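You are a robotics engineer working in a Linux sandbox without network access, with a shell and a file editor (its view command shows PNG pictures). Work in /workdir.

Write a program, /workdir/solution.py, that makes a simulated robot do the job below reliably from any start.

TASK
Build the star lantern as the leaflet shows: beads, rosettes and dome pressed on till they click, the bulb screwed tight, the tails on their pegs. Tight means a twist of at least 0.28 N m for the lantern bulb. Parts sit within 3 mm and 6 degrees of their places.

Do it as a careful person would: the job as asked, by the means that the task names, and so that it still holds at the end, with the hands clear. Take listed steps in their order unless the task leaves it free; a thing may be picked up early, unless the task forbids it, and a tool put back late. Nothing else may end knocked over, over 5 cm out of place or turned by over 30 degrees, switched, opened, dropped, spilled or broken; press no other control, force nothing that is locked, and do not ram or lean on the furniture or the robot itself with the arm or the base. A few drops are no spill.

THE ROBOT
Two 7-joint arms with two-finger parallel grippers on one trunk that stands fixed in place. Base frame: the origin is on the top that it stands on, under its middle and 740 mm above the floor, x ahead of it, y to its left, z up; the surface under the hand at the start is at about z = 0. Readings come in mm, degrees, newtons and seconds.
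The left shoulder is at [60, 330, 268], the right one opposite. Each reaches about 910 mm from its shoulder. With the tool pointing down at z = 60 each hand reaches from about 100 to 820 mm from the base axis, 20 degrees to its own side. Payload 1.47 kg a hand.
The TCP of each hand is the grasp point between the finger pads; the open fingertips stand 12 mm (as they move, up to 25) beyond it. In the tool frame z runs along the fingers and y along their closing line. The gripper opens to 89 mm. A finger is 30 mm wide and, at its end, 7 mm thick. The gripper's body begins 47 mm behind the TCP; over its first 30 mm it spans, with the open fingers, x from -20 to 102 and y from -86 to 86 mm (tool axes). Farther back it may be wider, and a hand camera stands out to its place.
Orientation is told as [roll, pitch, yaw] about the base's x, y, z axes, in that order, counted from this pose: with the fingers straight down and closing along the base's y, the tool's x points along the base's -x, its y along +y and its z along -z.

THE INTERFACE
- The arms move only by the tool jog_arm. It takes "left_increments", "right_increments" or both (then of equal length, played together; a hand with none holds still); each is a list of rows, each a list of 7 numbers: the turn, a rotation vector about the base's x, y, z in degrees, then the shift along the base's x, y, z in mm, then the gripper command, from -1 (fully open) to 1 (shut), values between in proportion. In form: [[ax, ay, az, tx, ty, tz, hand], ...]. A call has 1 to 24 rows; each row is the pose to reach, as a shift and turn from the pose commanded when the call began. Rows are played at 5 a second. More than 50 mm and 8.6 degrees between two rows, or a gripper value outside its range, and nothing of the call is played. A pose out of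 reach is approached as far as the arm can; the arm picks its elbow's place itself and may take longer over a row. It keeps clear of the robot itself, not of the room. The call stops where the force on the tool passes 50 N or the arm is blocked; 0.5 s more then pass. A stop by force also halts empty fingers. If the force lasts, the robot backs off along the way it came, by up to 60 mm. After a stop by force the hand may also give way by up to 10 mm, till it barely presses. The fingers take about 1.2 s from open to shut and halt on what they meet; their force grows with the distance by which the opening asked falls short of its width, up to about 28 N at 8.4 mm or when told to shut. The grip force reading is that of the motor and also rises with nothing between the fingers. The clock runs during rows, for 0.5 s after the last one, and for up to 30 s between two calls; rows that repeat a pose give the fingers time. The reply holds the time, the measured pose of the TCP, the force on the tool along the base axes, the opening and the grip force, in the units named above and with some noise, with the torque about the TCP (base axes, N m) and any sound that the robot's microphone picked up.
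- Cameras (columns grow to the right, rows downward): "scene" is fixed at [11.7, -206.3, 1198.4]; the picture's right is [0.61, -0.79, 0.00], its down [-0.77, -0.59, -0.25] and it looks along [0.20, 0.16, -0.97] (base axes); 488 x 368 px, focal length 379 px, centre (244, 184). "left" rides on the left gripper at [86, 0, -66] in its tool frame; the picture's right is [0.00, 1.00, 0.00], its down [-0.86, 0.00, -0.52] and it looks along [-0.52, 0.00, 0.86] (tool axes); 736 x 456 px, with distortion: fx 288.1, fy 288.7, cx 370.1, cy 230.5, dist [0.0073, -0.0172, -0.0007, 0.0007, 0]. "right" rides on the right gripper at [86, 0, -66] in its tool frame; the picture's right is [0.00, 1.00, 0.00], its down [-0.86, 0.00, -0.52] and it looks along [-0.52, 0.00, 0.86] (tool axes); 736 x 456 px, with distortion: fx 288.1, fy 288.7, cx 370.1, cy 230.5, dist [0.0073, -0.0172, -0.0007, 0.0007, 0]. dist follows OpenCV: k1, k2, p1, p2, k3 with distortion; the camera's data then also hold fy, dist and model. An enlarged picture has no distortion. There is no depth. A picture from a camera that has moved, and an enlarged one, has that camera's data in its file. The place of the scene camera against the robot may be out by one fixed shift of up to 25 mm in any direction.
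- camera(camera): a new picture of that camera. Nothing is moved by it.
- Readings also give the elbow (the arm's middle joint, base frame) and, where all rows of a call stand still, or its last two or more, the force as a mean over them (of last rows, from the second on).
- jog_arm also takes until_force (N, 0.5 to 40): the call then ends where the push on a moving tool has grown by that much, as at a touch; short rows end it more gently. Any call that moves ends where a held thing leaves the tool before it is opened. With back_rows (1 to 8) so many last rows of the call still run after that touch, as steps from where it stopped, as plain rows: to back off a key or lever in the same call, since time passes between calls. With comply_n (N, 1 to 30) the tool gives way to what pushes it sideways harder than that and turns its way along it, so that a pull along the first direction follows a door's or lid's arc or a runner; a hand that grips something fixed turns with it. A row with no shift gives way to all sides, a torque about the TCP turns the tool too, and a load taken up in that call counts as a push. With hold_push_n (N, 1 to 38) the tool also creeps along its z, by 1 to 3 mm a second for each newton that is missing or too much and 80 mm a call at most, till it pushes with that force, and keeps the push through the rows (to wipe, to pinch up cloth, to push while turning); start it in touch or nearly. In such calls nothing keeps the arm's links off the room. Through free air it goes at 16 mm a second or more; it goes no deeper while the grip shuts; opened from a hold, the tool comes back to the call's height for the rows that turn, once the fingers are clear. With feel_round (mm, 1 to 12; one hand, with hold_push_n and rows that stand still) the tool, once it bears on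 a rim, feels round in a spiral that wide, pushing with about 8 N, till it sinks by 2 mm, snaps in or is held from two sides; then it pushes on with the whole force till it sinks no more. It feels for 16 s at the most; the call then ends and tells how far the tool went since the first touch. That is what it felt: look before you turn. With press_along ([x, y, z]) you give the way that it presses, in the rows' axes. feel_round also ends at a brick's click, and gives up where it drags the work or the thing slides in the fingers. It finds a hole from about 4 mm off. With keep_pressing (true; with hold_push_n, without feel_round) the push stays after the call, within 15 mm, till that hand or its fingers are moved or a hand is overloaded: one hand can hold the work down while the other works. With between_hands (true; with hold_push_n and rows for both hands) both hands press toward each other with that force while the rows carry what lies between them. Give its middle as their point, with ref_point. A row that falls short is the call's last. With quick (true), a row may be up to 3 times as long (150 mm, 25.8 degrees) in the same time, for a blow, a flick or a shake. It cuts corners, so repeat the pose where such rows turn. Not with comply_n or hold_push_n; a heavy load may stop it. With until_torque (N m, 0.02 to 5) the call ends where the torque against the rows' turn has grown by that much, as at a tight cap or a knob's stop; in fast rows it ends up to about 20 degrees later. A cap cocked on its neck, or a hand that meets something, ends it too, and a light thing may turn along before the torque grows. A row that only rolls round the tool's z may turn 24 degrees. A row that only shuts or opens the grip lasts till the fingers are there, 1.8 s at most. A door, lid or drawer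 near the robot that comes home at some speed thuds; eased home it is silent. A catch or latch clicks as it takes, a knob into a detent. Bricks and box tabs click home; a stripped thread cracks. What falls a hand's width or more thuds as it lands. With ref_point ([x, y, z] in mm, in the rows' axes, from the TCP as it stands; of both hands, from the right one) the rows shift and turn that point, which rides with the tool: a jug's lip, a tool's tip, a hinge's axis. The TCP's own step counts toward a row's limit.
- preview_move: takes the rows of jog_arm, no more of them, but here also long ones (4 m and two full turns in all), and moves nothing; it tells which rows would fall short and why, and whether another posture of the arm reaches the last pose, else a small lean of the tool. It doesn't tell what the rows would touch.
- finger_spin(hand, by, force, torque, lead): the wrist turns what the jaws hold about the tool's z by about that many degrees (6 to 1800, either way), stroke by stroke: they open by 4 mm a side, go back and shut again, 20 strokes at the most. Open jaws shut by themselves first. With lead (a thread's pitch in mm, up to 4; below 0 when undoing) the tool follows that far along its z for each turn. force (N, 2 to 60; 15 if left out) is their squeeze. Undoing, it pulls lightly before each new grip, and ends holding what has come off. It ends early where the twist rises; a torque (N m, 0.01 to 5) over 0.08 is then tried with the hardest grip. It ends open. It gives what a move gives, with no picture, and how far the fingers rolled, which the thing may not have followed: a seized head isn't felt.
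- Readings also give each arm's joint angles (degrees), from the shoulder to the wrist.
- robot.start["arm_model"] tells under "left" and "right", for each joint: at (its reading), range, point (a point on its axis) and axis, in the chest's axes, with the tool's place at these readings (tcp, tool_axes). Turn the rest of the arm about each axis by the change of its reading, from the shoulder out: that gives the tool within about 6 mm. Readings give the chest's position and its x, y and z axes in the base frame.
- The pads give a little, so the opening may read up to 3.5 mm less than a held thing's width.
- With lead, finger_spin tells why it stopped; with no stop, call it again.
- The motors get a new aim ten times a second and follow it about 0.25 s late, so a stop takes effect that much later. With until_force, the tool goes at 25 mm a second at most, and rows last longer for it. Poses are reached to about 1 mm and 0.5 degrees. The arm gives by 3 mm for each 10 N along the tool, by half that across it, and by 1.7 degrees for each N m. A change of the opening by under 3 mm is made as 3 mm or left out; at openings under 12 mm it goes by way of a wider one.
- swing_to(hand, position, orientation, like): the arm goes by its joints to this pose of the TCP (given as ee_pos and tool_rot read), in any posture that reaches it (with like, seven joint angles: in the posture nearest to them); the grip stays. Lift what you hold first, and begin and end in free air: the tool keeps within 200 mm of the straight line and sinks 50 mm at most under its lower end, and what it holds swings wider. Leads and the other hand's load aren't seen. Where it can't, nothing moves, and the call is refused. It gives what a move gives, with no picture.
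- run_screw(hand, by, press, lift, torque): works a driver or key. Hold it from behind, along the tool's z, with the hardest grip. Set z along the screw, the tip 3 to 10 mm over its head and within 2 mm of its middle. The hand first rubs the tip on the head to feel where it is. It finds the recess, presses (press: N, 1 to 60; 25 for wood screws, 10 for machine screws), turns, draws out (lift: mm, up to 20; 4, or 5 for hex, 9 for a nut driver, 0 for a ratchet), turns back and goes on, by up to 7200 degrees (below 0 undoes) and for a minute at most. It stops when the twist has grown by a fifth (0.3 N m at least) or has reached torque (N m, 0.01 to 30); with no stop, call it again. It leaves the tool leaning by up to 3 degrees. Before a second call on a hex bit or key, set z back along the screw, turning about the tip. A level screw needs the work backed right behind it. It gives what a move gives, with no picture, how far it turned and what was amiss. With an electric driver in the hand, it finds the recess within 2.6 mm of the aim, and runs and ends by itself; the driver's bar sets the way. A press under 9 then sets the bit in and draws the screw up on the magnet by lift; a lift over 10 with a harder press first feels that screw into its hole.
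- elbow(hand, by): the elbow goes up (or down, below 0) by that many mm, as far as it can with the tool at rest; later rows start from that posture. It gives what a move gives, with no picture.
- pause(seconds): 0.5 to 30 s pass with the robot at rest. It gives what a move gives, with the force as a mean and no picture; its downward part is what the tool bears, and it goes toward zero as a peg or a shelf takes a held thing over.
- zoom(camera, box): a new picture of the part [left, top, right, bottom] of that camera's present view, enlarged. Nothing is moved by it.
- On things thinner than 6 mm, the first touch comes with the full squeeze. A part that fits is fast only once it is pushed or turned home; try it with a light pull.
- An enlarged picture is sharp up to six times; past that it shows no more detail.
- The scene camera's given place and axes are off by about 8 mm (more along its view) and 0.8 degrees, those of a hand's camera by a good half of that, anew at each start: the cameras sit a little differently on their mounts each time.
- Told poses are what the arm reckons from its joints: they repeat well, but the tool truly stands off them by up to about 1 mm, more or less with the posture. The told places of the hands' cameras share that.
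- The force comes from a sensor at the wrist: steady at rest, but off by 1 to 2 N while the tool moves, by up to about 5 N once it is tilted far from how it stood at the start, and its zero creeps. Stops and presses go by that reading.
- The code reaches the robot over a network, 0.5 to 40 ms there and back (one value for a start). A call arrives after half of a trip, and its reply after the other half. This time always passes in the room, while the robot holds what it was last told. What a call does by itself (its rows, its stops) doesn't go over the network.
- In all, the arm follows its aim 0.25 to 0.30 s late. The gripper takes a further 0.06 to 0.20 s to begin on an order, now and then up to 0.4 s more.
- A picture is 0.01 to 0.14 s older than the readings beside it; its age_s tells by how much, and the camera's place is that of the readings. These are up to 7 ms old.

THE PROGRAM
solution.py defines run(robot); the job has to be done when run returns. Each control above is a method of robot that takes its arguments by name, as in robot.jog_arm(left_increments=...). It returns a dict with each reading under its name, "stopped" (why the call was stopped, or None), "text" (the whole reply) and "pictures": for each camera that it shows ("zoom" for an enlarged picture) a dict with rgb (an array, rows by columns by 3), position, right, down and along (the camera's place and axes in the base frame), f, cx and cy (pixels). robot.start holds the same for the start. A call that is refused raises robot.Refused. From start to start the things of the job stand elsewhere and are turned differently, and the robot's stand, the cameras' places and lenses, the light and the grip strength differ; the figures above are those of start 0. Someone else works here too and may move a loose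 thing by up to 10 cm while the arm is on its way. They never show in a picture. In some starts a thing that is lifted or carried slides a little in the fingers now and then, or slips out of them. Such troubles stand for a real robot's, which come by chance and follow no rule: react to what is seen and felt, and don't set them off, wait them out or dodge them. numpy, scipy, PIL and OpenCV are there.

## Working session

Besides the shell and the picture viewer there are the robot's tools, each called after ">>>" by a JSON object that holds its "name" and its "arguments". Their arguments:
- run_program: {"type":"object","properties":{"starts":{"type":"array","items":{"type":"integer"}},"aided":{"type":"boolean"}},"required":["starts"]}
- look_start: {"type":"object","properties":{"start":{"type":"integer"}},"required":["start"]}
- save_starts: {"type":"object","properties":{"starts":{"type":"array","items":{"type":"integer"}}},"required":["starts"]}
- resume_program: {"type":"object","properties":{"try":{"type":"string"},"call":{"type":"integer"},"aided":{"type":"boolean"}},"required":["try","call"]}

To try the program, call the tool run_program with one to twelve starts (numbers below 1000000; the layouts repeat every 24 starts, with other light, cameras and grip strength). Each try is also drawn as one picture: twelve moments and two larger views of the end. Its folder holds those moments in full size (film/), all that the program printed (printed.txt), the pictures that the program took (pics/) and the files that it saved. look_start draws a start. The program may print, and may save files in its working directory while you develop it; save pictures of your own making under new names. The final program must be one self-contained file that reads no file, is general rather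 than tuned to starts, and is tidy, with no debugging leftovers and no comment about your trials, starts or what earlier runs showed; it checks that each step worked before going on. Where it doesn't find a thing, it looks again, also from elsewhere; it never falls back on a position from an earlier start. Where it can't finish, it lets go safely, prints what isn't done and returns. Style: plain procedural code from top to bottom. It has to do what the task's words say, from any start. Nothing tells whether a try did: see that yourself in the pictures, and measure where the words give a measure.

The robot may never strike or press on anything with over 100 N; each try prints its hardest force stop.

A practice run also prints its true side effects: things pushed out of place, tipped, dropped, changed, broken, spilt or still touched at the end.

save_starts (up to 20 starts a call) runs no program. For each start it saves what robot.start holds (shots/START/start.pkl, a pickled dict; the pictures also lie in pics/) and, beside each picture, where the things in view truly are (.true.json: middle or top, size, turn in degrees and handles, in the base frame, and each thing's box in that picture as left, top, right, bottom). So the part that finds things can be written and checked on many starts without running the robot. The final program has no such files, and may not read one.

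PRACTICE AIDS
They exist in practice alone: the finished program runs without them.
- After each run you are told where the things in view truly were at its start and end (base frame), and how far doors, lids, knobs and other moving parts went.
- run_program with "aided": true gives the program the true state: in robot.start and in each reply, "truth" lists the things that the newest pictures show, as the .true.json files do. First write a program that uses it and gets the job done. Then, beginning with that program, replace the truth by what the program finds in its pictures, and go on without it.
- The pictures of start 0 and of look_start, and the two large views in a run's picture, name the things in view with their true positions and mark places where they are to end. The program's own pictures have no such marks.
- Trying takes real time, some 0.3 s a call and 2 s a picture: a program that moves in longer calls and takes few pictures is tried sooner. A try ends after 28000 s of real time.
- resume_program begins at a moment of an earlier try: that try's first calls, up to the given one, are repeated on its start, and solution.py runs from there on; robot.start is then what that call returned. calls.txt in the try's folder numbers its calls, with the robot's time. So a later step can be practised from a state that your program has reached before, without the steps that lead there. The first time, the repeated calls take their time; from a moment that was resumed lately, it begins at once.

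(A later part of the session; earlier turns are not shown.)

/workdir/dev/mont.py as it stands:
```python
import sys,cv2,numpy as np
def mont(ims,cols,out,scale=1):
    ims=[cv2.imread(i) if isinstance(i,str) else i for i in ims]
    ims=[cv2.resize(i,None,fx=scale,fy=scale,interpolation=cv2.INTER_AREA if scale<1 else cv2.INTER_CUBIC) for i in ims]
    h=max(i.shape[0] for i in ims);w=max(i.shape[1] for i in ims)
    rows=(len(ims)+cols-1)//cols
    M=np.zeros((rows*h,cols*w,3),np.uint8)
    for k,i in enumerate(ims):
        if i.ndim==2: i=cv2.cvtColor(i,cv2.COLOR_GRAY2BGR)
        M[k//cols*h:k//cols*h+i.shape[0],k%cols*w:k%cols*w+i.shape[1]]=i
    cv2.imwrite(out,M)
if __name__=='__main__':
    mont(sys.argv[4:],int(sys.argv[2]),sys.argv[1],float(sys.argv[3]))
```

View /workdir/pics/m1.png

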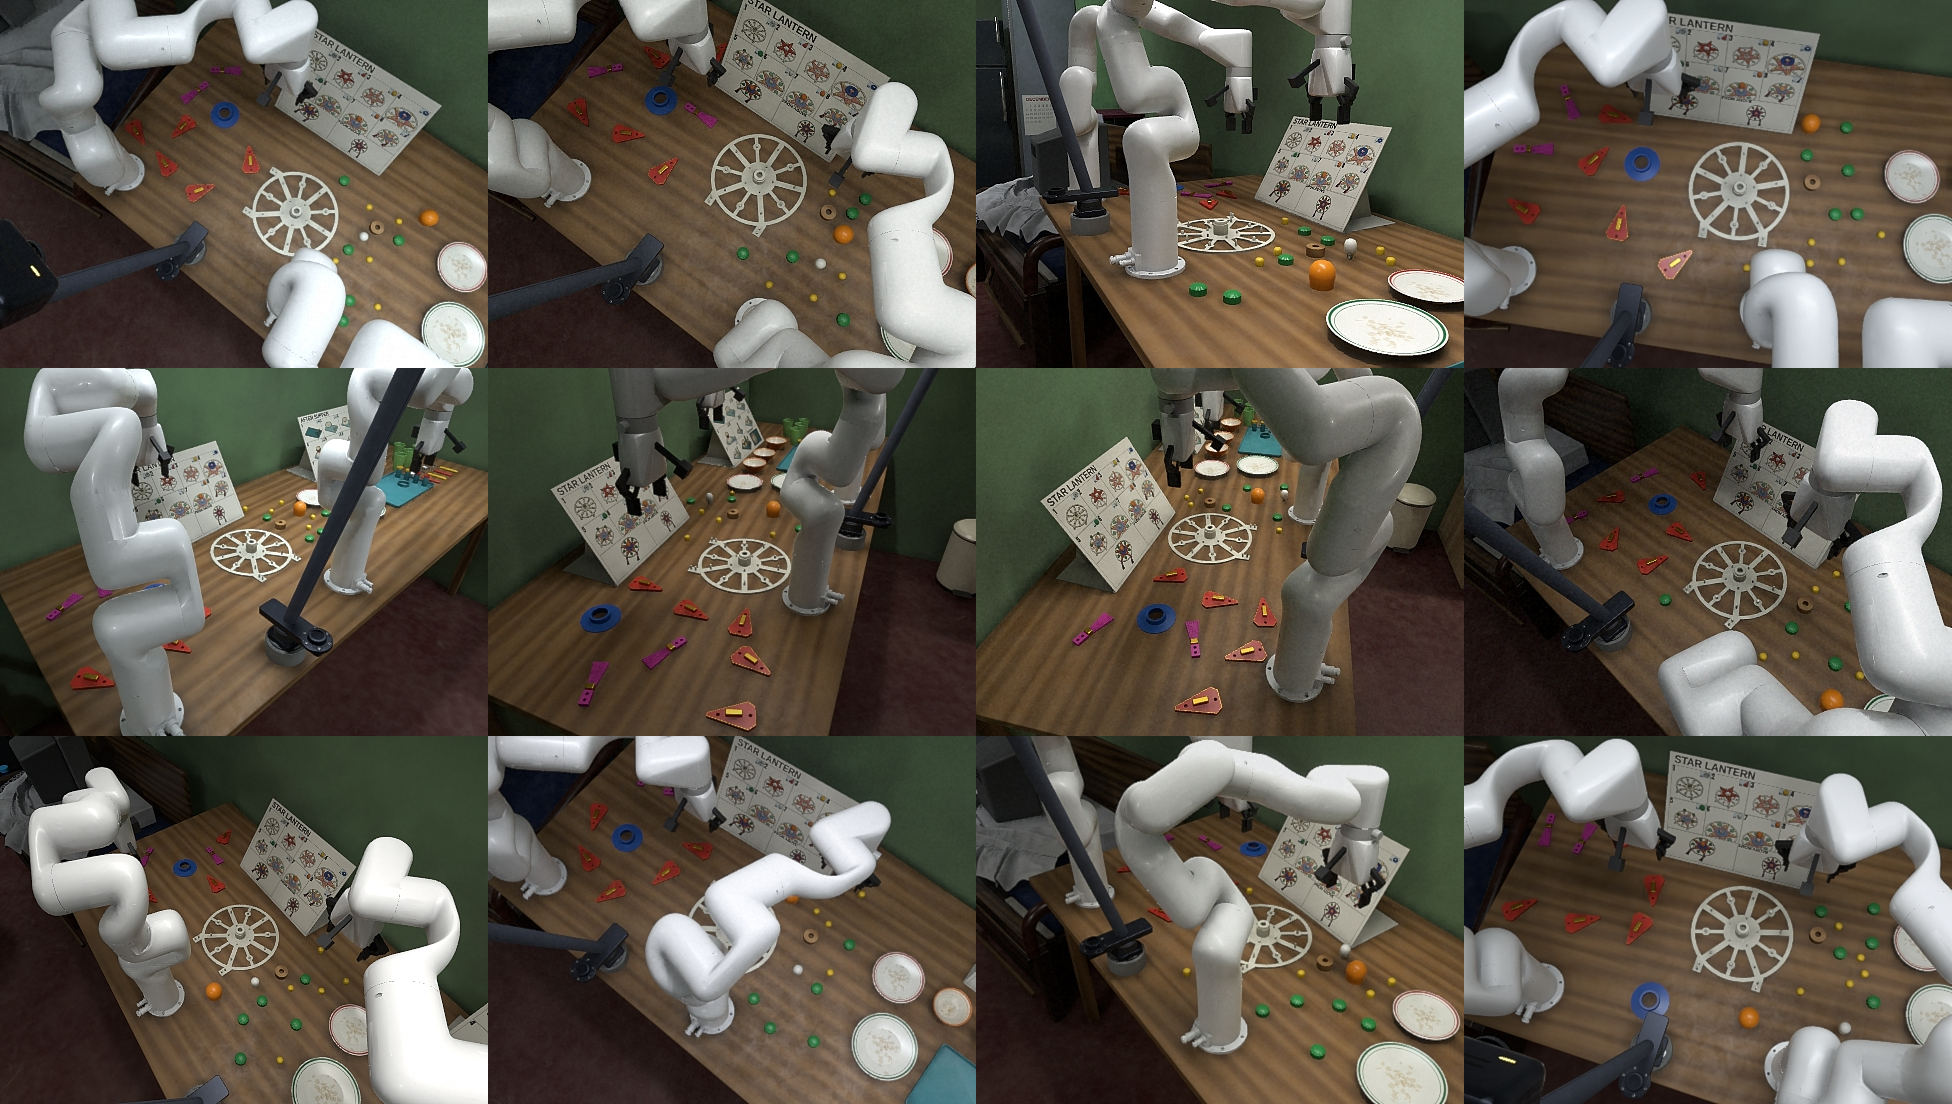

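View /workdir/pics/m2.png

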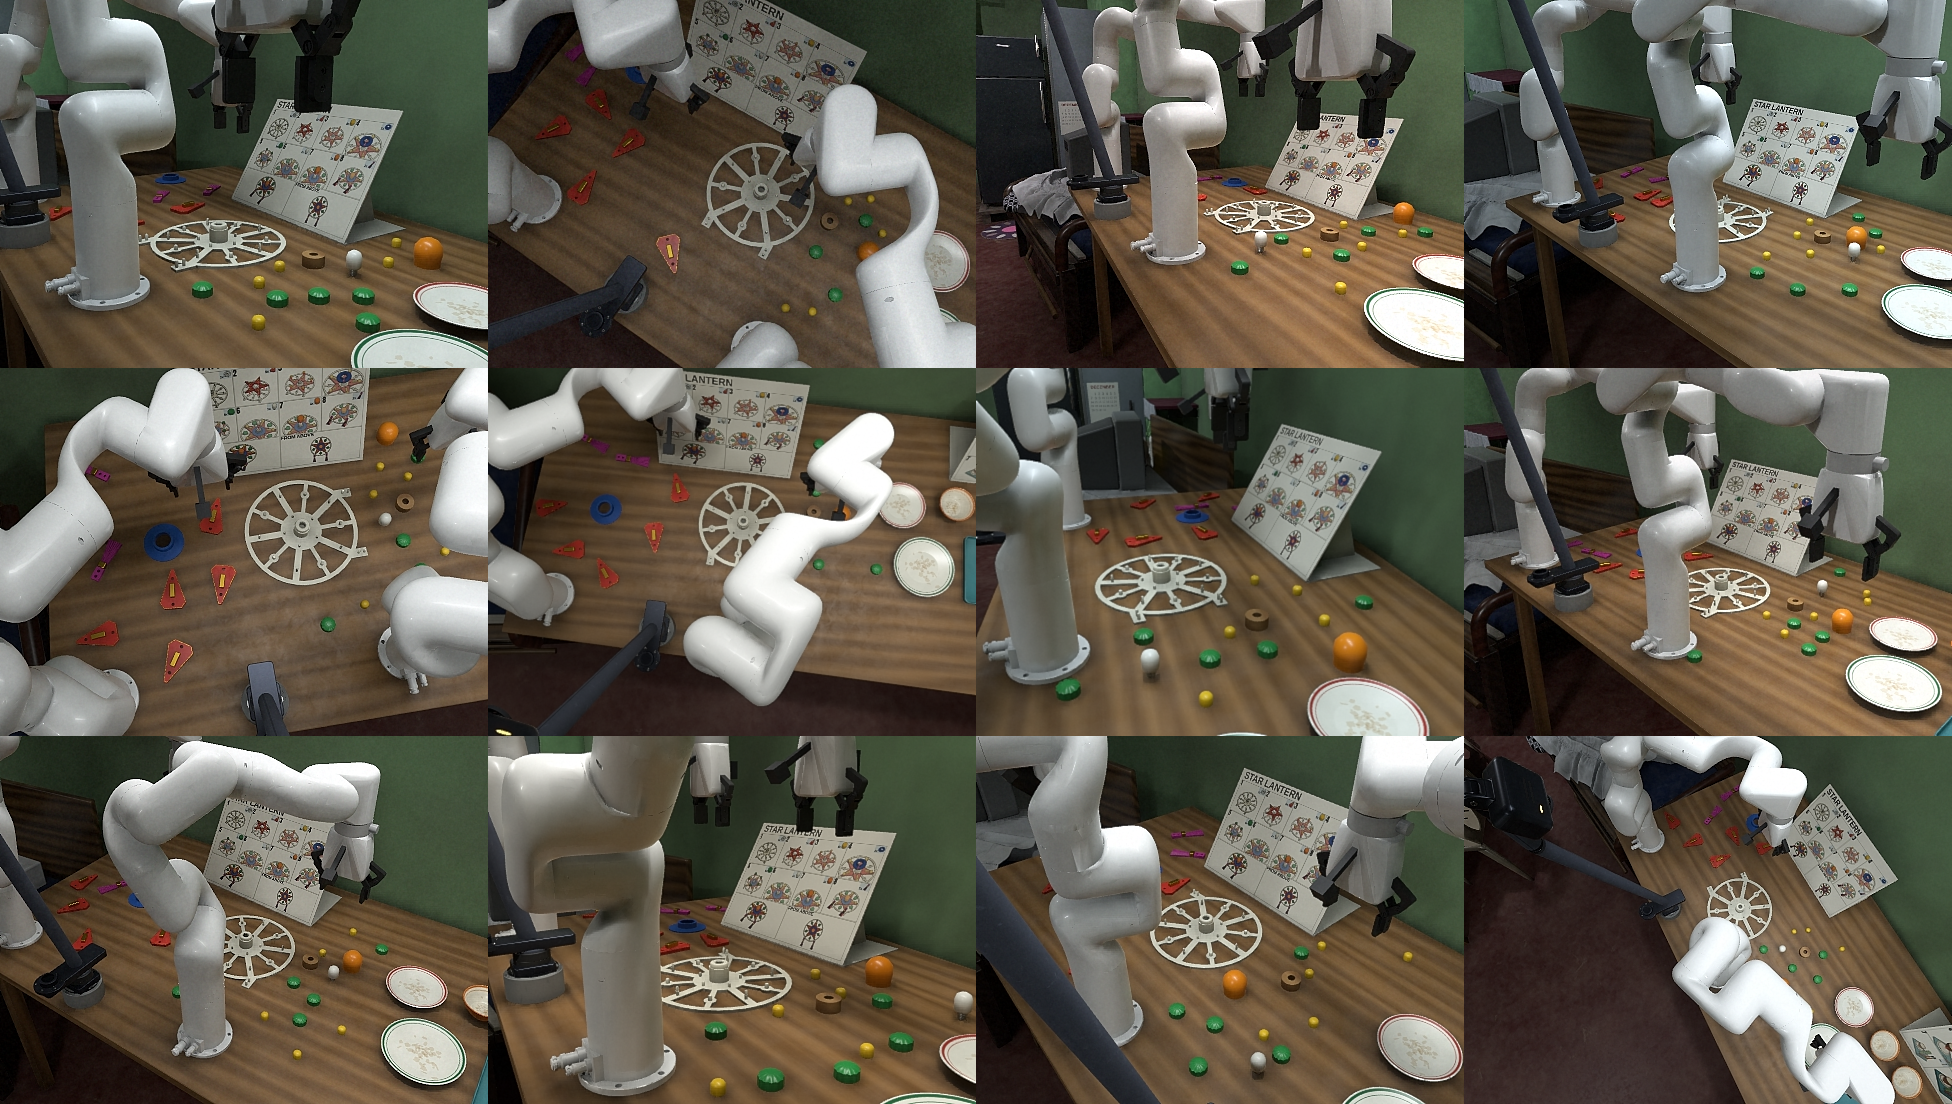

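```bash
cd /workdir; cat > dev/base.py <<'E'
import numpy as np, cv2, pickle
from scipy.spatial.transform import Rotation as Rot
R0=np.diag([-1.,1,-1])
S={}
def rot_of(rpy): return Rot.from_euler('xyz',rpy,degrees=True)
def note(r):
    S['r']=r; return r
def pose(h):
    return np.array(S['r'][h+'_ee_pos']), rot_of(S['r'][h+'_tool_rot'])
def goto(h,p,rpy,g=-1,step=45,**kw):
    robot=S['robot']
    while True:
        p0,r0=pose(h)
        d=np.array(p,float)-p0; rv=(rot_of(rpy)*r0.inv()).as_rotvec(degrees=True)
        n=int(max(1,np.ceil(np.linalg.norm(d)/step),np.ceil(np.linalg.norm(rv)/8)))
        rows=[[*(rv*k/n),*(d*k/n),g] for k in range(1,min(n,24)+1)]
        r=note(robot.jog_arm(**{h+'_increments':[[float(x) for x in w] for w in rows]},**kw))
        if r['stopped']: print('STOP',r['stopped'])
        if n<=24 or r['stopped']: return r
E
cat dev/base.py > solution.py; cat >> solution.py <<'E'
def run(robot):
    S['robot']=robot; note(robot.start)
    print(robot.start.get('truth'))
    r=goto('left',[500,-120,230],[0,-25,0])
    print(r['text']); print(r.keys(), r['pictures'].keys())
    r=robot.camera(camera='left')
    print(r['text']); print(r.keys())
    r=goto('left',[350,-186,160],[0,20,0])
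    r=robot.camera(camera='left')
    r=robot.zoom(camera='left',box=[250,130,490,330])
    print(r['text']); print({k:(v if k!='rgb' else v.shape) for k,v in r['pictures']['zoom'].items()})
    r=goto('left',[350,100,160],[0,20,0])
    r=robot.camera(camera='left')
    r=goto('right',[370,-450,130],[0,10,0])
    r=robot.camera(camera='right')
    print(r.get('truth'))
E
```

```text
(no output)
```

>>> {"name": "run_program", "arguments": {"starts": [0], "aided": true}}

```text
start 0: the program ran to its end; ended at 8 s after 9 calls; force stops 0; side effects: none; picture: runs/004_start0/film.png
truly, at the start (base frame, mm): lantern frame middle [292.0, -186.0, 21.0], turned -176.0 degrees; red star point middle [293.0, 285.0, 10.0], turned 176.0 degrees; red star point middle [165.0, 95.0, 10.0], turned -32.0 degrees; red star point middle [163.0, 252.0, 10.0], turned 74.0 degrees; red star point middle [186.0, 392.0, 10.0], turned -111.0 degrees; red star point middle [346.0, 34.0, 10.0], turned 43.0 degrees; blue collar middle [422.0, 202.0, 9.0], turned -9.0 degrees; pink lantern tail middle [555.0, 305.0, 7.0], turned -52.0 degrees; pink lantern tail middle [424.0, 336.0, 7.0], turned 166.0 degrees; yellow bead middle [470.0, -463.0, 9.0], turned -60.0 degrees; green rosette middle [176.0, -474.0, 9.0], turned -47.0 degrees; yellow bead middle [315.0, -455.0, 9.0], turned 168.0 degrees; green rosette middle [300.0, -387.0, 9.0], turned 127.0 degrees; yellow bead middle [246.0, -375.0, 9.0], turned 176.0 degrees; green rosette middle [117.0, -491.0, 9.0], turned -170.0 degrees; yellow bead middle [213.0, -550.0, 9.0], turned -78.0 degrees
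truly, at the end (base frame, mm): lantern frame middle [292.0, -186.0, 21.0], turned -176.0 degrees; red star point middle [293.0, 285.0, 10.0], turned 176.0 degrees; red star point middle [165.0, 95.0, 10.0], turned -32.0 degrees; red star point middle [163.0, 252.0, 10.0], turned 74.0 degrees; red star point middle [186.0, 392.0, 10.0], turned -111.0 degrees; red star point middle [346.0, 34.0, 10.0], turned 43.0 degrees; blue collar middle [422.0, 202.0, 9.0], turned -9.0 degrees; pink lantern tail middle [555.0, 305.0, 7.0], turned -52.0 degrees; pink lantern tail middle [424.0, 336.0, 7.0], turned 166.0 degrees; yellow bead middle [470.0, -463.0, 9.0], turned -60.0 degrees; green rosette middle [176.0, -474.0, 9.0], turned -47.0 degrees; yellow bead middle [315.0, -455.0, 9.0], turned 168.0 degrees; green rosette middle [300.0, -387.0, 9.0], turned 127.0 degrees; yellow bead middle [246.0, -375.0, 9.0], turned 176.0 degrees; yellow bead middle [213.0, -550.0, 9.0], turned -78.0 degrees; green rosette middle [420.0, -495.0, 9.0], turned -171.0 degrees
own
{'position': array([ 290.4, -185. ,  251.5]), 'right': array([ 2.3e-03,  1.0e+00, -2.0e-04]), 'down': array([ 0.9808, -0.0023,  0.1951]), 'along': array([ 1.951e-01, -7.000e-04, -9.808e-01]), 'f': 656.0, 'cx': 368.4, 'cy': 228.0, 'age_s': 0.027, 'rgb': (454, 736, 3)}
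[{'name': 'lantern frame', 'centre': [292.0, -186.0, 21.0], 'size': [274.0, 279.0, 41.0], 'yaw': -176.0, 'tilt': 0, 'foot_top_z': [0.0, 41.0]}, {'name': 'red star point', 'centre': [293.0, 285.0, 10.0], 'size': [95.0, 61.0, 19.0], 'yaw': 176.0, 'tilt': 0, 'foot_top_z': [0.0, 19.0]}, {'name': 'red star point', 'centre': [165.0, 95.0, 10.0], 'size': [95.0, 61.0, 19.0], 'yaw': -32.0, 'tilt': 0, 'foot_top_z': [0.0, 19.0]}, {'name': 'red star point', 'centre': [163.0, 252.0, 10.0], 'size': [95.0, 61.0, 19.0], 'yaw': 74.0, 'tilt': 0, 'foot_top_z': [0.0, 19.0]}, {'name': 'red star point', 'centre': [186.0, 392.0, 10.0], 'size': [95.0, 61.0, 19.0], 'yaw': -111.0, 'tilt': 0, 'foot_top_z': [0.0, 19.0]}, {'name': 'red star point', 'centre': [346.0, 34.0, 10.0], 'size': [95.0, 61.0, 19.0], 'yaw': 43.0, 'tilt': 0, 'foot_top_z': [0.0, 19.0]}, {'name': 'blue collar', 'centre': [422.0, 202.0, 9.0], 'size': [98.0, 98.0, 18.0], 'yaw': -9.0, 'tilt': 0, 'foot_top_z': [0.0, 18.0]}, {'name': 'pink lantern tail', 'centre': [555.0, 305.0, 7.0], 'size': [106.0, 36.0, 14.0], 'yaw': -52.0, 'tilt': 0, 'foot_top_z': [0.0, 14.0]}, {'name': 'pink lantern tail', 'centre': [424.0, 336.0, 7.0], 'size': [106.0, 36.0, 14.0], 'yaw': 166.0, 'tilt': 0, 'foot_top_z': [0.0, 14.0]}, {'name': 'yellow bead', 'centre': [470.0, -463.0, 9.0], 'size': [19.0, 19.0, 17.0], 'yaw': -60.0, 'tilt': 0, 'foot_top_z': [0.0, 17.0]}, {'name': 'green rosette', 'centre': [176.0, -474.0, 9.0], 'size': [34.0, 34.0, 18.0], 'yaw': -47.0, 'tilt': 0, 'foot_top_z': [0.0, 18.0]}, {'name': 'yellow bead', 'centre': [315.0, -455.0, 9.0], 'size': [19.0, 19.0, 17.0], 'yaw': 168.0, 'tilt': 0, 'foot_top_z': [0.0, 17.0]}, {'name': 'green rosette', 'centre': [300.0, -387.0, 9.0], 'size': [34.0, 34.0, 18.0], 'yaw': 127.0, 'tilt': 0, 'foot_top_z': [0.0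, 18.0]}, {'name': 'yellow bead', 'centre': [246.0, -375.0, 9.0], 'size': [19.0, 19.0, 17.0], 'yaw': 176.0, 'tilt': 0, 'foot_top_z': [0.0, 17.0]}, {'name': 'green rosette', 'centre': [117.0, -491.0, 9.0], 'size': [34.0, 34.0, 18.0], 'yaw': -170.0, 'tilt': 0, 'foot_top_z': [0.0, 18.0]}, {'name': 'yellow bead', 'centre': [213.0, -550.0, 9.0], 'size': [19.0, 19.0, 17.0], 'yaw': -78.0, 'tilt': 0, 'foot_top_z': [0.0, 17.0]}]
```

```bash
cd /workdir; ls -R runs/004_start0; cat runs/004_start0/calls.txt | cut -c1-300; cut -c1-900 runs/004_start0/printed.txt | sed -n 2,60p
```

```text
runs/004_start0:
calls.txt
film
film.png
pics
printed.txt
solution.py

runs/004_start0/film:
00_0s.png
01_0s.png
02_0s.png
03_5s.png
04_5s.png
05_5s.png
06_5s.png
07_5s.png
08_5s.png
09_8s.png
10_8s.png
11_8s.png

runs/004_start0/pics:
000_left.json
000_left.png
000_right.json
000_right.png
000_scene.json
000_scene.png
002_left.json
002_left.png
004_left.json
004_left.png
005_zoom.json
005_zoom.png
008_left.json
008_left.png
010_right.json
010_right.png
1 1.4 s jog_arm
2 1.4 s camera
3 3.3 s jog_arm
4 3.3 s camera
5 3.3 s zoom
6 5.3 s jog_arm
7 5.3 s camera
8 7.6 s jog_arm
9 7.7 s camera
time_s: 1.4
left_ee_pos: [500.2, -120.5, 230.3]
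left_tool_rot: [0.0, -24.9, 0.1]
left_wrist_force: [-0.4, -0.2, 0.4]
left_wrist_torque: [0.03, -0.04, 0.0]
left_width: 88.8
left_finger_force: 0.2
left_joint angles: [39.7, 20.5, 13.4, 96.3, -31.2, 51.8, -111.2]
left_elbow: [167.9, 224.8, 524.9]
right_ee_pos: [108.7, -728.0, 249.8]
right_tool_rot: [-0.2, -0.2, -0.2]
right_wrist_force: [0.0, 0.0, -0.1]
right_wrist_torque: [0.0, 0.01, 0.0]
right_width: 88.8
right_finger_force: 0.1
right_joint angles: [-82.0, -14.1, -1.0, 128.1, -0.1, 65.8, 97.3]
right_elbow: [56.2, -310.0, 565.0]
left joints allow a turn about the tool's z of: [70.0, -340.0]
chest position: [-0.2, 0.0, 268.0]
chest axes: [[1.0, 0.0, 0.0], [0.0, 1.0, 0.0], [0.0, 0.0, 1.0]]
dict_keys(['stopped', 'text', 'time_s', 'left_ee_pos', 'left_tool_rot', 'left_wrist_force', 'left_wrist_torque', 'left_width', 'left_finger_force', 'left_joint angles', 'left_elbow', 'right_ee_pos', 'right_tool_rot', 'right_wrist_force', 'right_wrist_torque', 'right_width', 'right_finger_force', 'right_joint angles', 'right_elbow', "left joints allow a turn about the tool's z of", 'chest position', 'chest axes', 'truth', 'pictures']) dict_keys([])
taken
dict_keys(['stopped', 'text', 'taken', 'truth', 'pictures'])
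2.28 times; it has an f, cx and cy of its own
{'position': array([ 290.4, -185. ,  251.5]), 'right': array([ 2.3e-03,  1.0e+00, -2.0e-04]), 'down': array([ 0.9808, -0.0023,  0.1951]), 'along': array([ 1.951e-01, -7.000e-04, -9.808e-01]), 'f': 656.0, 'cx': 368.4, 'cy': 228.0, 'age_s': 0.027, 'rgb': (454, 736, 3)}
[{'name': 'lantern frame', 'centre': [292.0, -186.0, 21.0], 'size': [274.0, 279.0, 41.0], 'yaw': -176.0, 'tilt': 0, 'foot_top_z': [0.0, 41.0]}, {'name': 'red star point', 'centre': [293.0, 285.0, 10.0], 'size': [95.0, 61.0, 19.0], 'yaw': 176.0, 'tilt': 0, 'foot_top_z': [0.0, 19.0]}, {'name': 'red star point', 'centre': [165.0, 95.0, 10.0], 'size': [95.0, 61.0, 19.0], 'yaw': -32.0, 'tilt': 0, 'foot_top_z': [0.0, 19.0]}, {'name': 'red star point', 'centre': [163.0, 252.0, 10.0], 'size': [95.0, 61.0, 19.0], 'yaw': 74.0, 'tilt': 0, 'foot_top_z': [0.0, 19.0]}, {'name': 'red star point', 'centre': [186.0, 392.0, 10.0], 'size': [95.0, 61.0, 19.0], 'yaw': -111.0, 'tilt': 0, 'foot_top_z': [0.0, 19.0]}, {'name': 'red star point', 'centre': [346.0, 34.0, 10.0], 'size': [95.0, 61.0, 19.0], 'yaw': 43.0, 'tilt': 0, 'foot_top_z': [0.0, 19.0]}, {'name': 'blue collar', 'centre': [422.0, 202.0, 9.0], 'siz
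```

View /workdir/runs/004_start0/film.png

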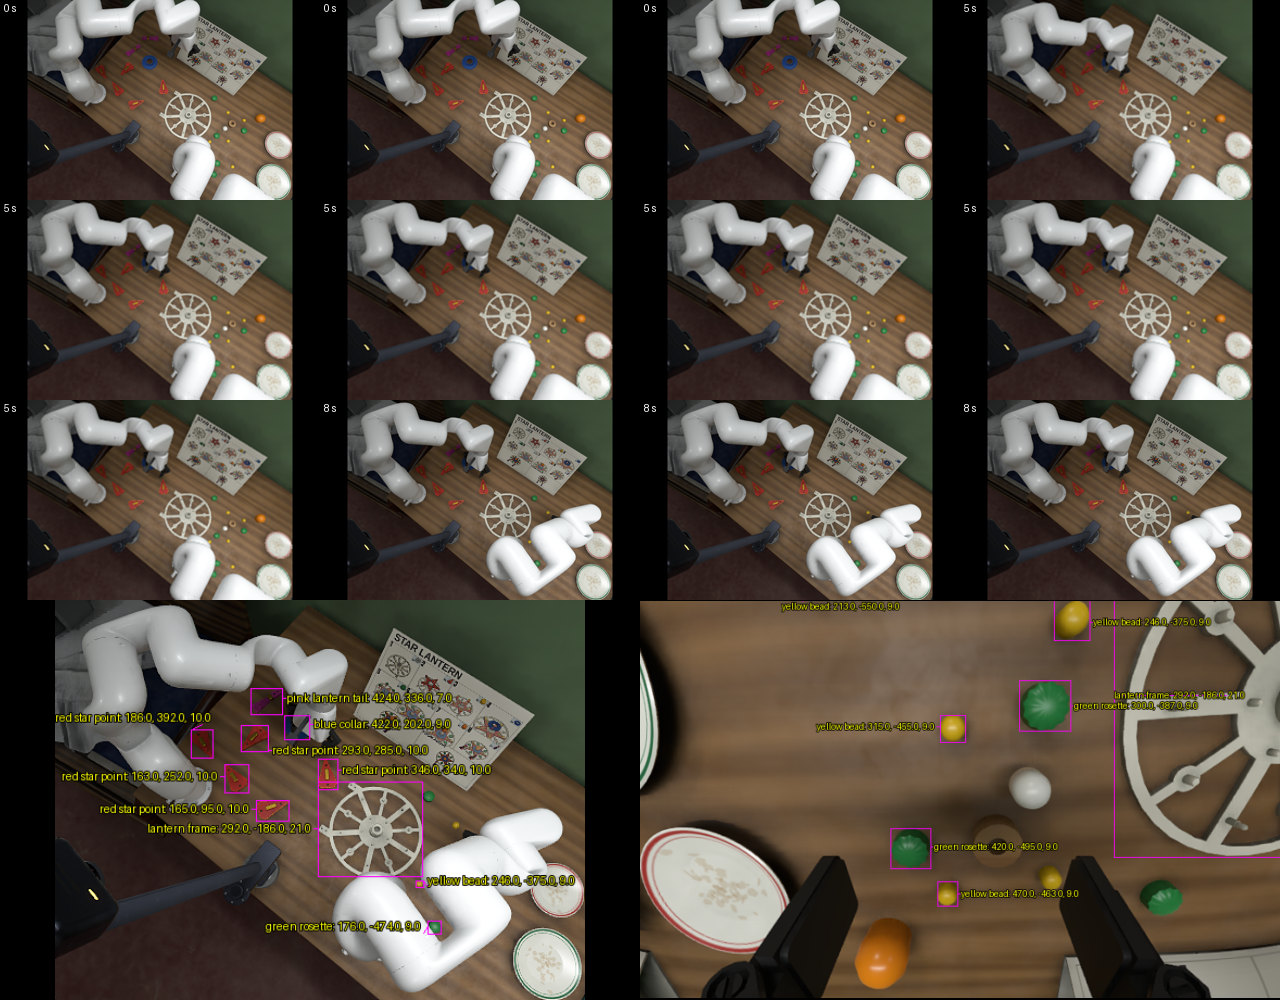

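```bash
cd /workdir; python3 - <<'E'
import cv2,sys
sys.path.insert(0,'dev')
from mont import mont
p='runs/004_start0/pics/'
mont([cv2.rotate(cv2.imread(p+f),cv2.ROTATE_180) for f in ['002_left.png','004_left.png','005_zoom.png','008_left.png']],2,'pics/a.png')
E
```

```text
(no output)
```

View /workdir/pics/a.png

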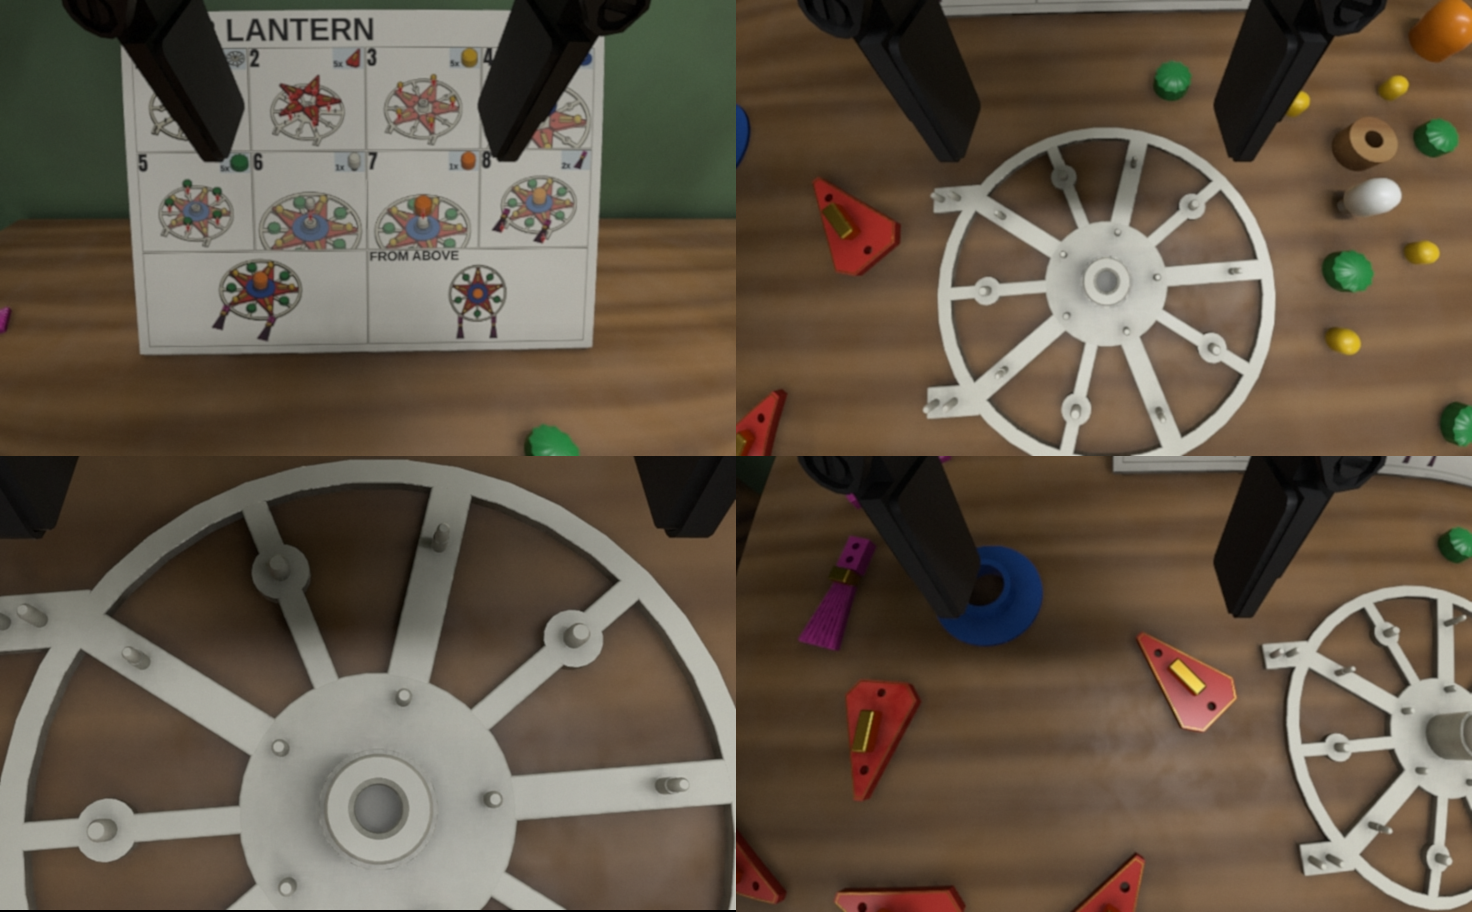

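```bash
cd /workdir; cat dev/base.py > solution.py; cat >> solution.py <<'E'
def camto(h,target,dist,pitch,yaw=0):
    R=rot_of([0,pitch,yaw]).as_matrix()@R0
    along=R@np.array([-0.52,0,0.855])
    c=np.array(target)-along*dist
    p=c-R@np.array([86,0,-66.])
    print('tcp',p)
    return goto(h,p,[0,pitch,yaw])
def zoomat(h,P,half):
    pic=S['robot'].camera(camera=h)['pictures'][h] if 'pic' not in S else S['pic']
    S['pic']=pic
    d=np.array(P)-pic['position']; z=d@pic['along']
    u=pic['cx']+pic['f']*(d@pic['right'])/z; v=pic['cy']+pic['f']*(d@pic['down'])/z
    w=half*pic['f']/z
    try:
        r=S['robot'].zoom(camera=h,box=[int(u-w*1.6),int(v-w),int(u+w*1.6),int(v+w)])
        print(r['text'])
    except S['robot'].Refused as e: print('ref',e)
def run(robot):
    S['robot']=robot; note(robot.start)
    r=goto('left',[480,-120,290],[0,-30,0])
    r=robot.camera(camera='left')
    for box in ([160,200,370,335],[360,200,570,335],[160,130,370,265],[360,130,570,265],[200,70,330,150],[390,70,520,150]):
        robot.zoom(camera='left',box=box)
    for pitch,yaw,dist in ((30,0,230),(-15,-60,230),(-15,0,250)):
        camto('left',[292,-186,10],dist,pitch,yaw); S.pop('pic',0)
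        zoomat('left',[292,-190,10],130)
        zoomat('left',[292,-190,20],50)
    for P in ([346,34,5],[422,202,5],[424,336,5]):
        for pitch,yaw,dist in ((30,0,200),(-25,-30,220)):
            camto('left',P,dist,pitch,yaw); S.pop('pic',0)
            zoomat('left',P,60)
    camto('right',[400,-440,10],230,30,0); S.pop('pic',0)
    zoomat('right',[400,-440,10],80)
    goto('right',[400,-440,200],[0,0,0])
    camto('right',[400,-440,30],260,-25,-30); S.pop('pic',0)
    zoomat('right',[400,-440,20],60)
    zoomat('right',[530,-540,20],60)
E
```

```text
(no output)
```

>>> {"name": "run_program", "arguments": {"starts": [0], "aided": true}}

```text
start 0: the program ran to its end; ended at 29 s after 46 calls; force stops 0; side effects: none; picture: runs/005_start0/film.png
truly, at the start (base frame, mm): lantern frame middle [292.0, -186.0, 21.0], turned -176.0 degrees; red star point middle [293.0, 285.0, 10.0], turned 176.0 degrees; red star point middle [165.0, 95.0, 10.0], turned -32.0 degrees; red star point middle [163.0, 252.0, 10.0], turned 74.0 degrees; red star point middle [186.0, 392.0, 10.0], turned -111.0 degrees; red star point middle [346.0, 34.0, 10.0], turned 43.0 degrees; blue collar middle [422.0, 202.0, 9.0], turned -9.0 degrees; pink lantern tail middle [555.0, 305.0, 7.0], turned -52.0 degrees; pink lantern tail middle [424.0, 336.0, 7.0], turned 166.0 degrees; yellow bead middle [470.0, -463.0, 9.0], turned -60.0 degrees; green rosette middle [176.0, -474.0, 9.0], turned -47.0 degrees; yellow bead middle [315.0, -455.0, 9.0], turned 168.0 degrees; green rosette middle [300.0, -387.0, 9.0], turned 127.0 degrees; yellow bead middle [246.0, -375.0, 9.0], turned 176.0 degrees; green rosette middle [117.0, -491.0, 9.0], turned -170.0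 degrees; yellow bead middle [213.0, -550.0, 9.0], turned -78.0 degrees
truly, at the end (base frame, mm): lantern frame middle [292.0, -186.0, 21.0], turned -176.0 degrees; red star point middle [293.0, 285.0, 10.0], turned 176.0 degrees; red star point middle [165.0, 95.0, 10.0], turned -32.0 degrees; red star point middle [163.0, 252.0, 10.0], turned 74.0 degrees; red star point middle [186.0, 392.0, 10.0], turned -111.0 degrees; red star point middle [346.0, 34.0, 10.0], turned 43.0 degrees; blue collar middle [422.0, 202.0, 9.0], turned -9.0 degrees; pink lantern tail middle [555.0, 305.0, 7.0], turned -52.0 degrees; pink lantern tail middle [424.0, 336.0, 7.0], turned 166.0 degrees; yellow bead middle [470.0, -463.0, 9.0], turned -60.0 degrees; green rosette middle [176.0, -474.0, 9.0], turned -47.0 degrees; yellow bead middle [315.0, -455.0, 9.0], turned 168.0 degrees; green rosette middle [300.0, -387.0, 9.0], turned 127.0 degrees; yellow bead middle [246.0, -375.0, 9.0], turned 176.0 degrees; green rosette middle [117.0, -491.0, 9.0], turned -170.0 degrees; yellow bead middle [213.0, -550.0, 9.0], turned -78.0 degrees
tcp [ 328.22654643 -186.          139.946219  ]
1.38 times; it has an f, cx and cy of its own
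3.48 times; it has an f, cx and cy of its own
tcp [ 258.865092   -128.60865583  127.50188929]
1.40 times; it has an f, cx and cy of its own
3.58 times; it has an f, cx and cy of its own
tcp [ 211.25874973 -186.          141.32750285]
1.50 times; it has an f, cx and cy of its own
3.82 times; it has an f, cx and cy of its own
tcp [382.91154273  34.         104.9326674 ]
2.65 times; it has an f, cx and cy of its own
tcp [279.02087568  72.67041546 103.65782216]
2.90 times; it has an f, cx and cy of its own
tcp [458.91154273 202.         104.9326674 ]
2.63 times; it has an f, cx and cy of its own
tcp [355.02087568 240.67041546 103.65782216]
2.86 times; it has an f, cx and cy of its own
tcp [460.91154273 336.         104.9326674 ]
2.66 times; it has an f, cx and cy of its own
tcp [357.02087568 374.67041546 103.65782216]
2.88 times; it has an f, cx and cy of its own
tcp [ 436.22654643 -440.          139.946219  ]
2.27 times; it has an f, cx and cy of its own
tcp [ 304.17811913 -384.67721128  150.86308864]
3.40 times; it has an f, cx and cy of its own
5.11 times; it has an f, cx and cy of its own
```

```bash
cd /workdir; ls runs/005_start0/pics/*.png | xargs -n1 basename | tr '\n' ' '; python3 - <<'E'
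import cv2,sys,glob
sys.path.insert(0,'dev')
from mont import mont
z=sorted(glob.glob('runs/005_start0/pics/*zoom.png'))
f=lambda L:[cv2.rotate(cv2.imread(f),cv2.ROTATE_180) for f in L]
mont(f([z[1],z[0],z[3],z[2],z[5],z[4]]),2,'pics/a.png')
mont(f(z[6:12]),2,'pics/b.png')
mont(f(z[12:18]),2,'pics/c.png')
mont(f(z[18:]),2,'pics/d.png')
E
```

```text
000_left.png 000_right.png 000_scene.png 002_left.png 003_zoom.png 004_zoom.png 005_zoom.png 006_zoom.png 007_zoom.png 008_zoom.png 010_left.png 011_zoom.png 012_zoom.png 015_left.png 016_zoom.png 017_zoom.png 019_left.png 020_zoom.png 021_zoom.png 023_left.png 024_zoom.png 027_left.png 028_zoom.png 030_left.png 031_zoom.png 034_left.png 035_zoom.png 037_left.png 038_zoom.png 040_left.png 041_zoom.png 044_right.png 045_zoom.png 048_right.png 049_zoom.png 050_zoom.png 
```

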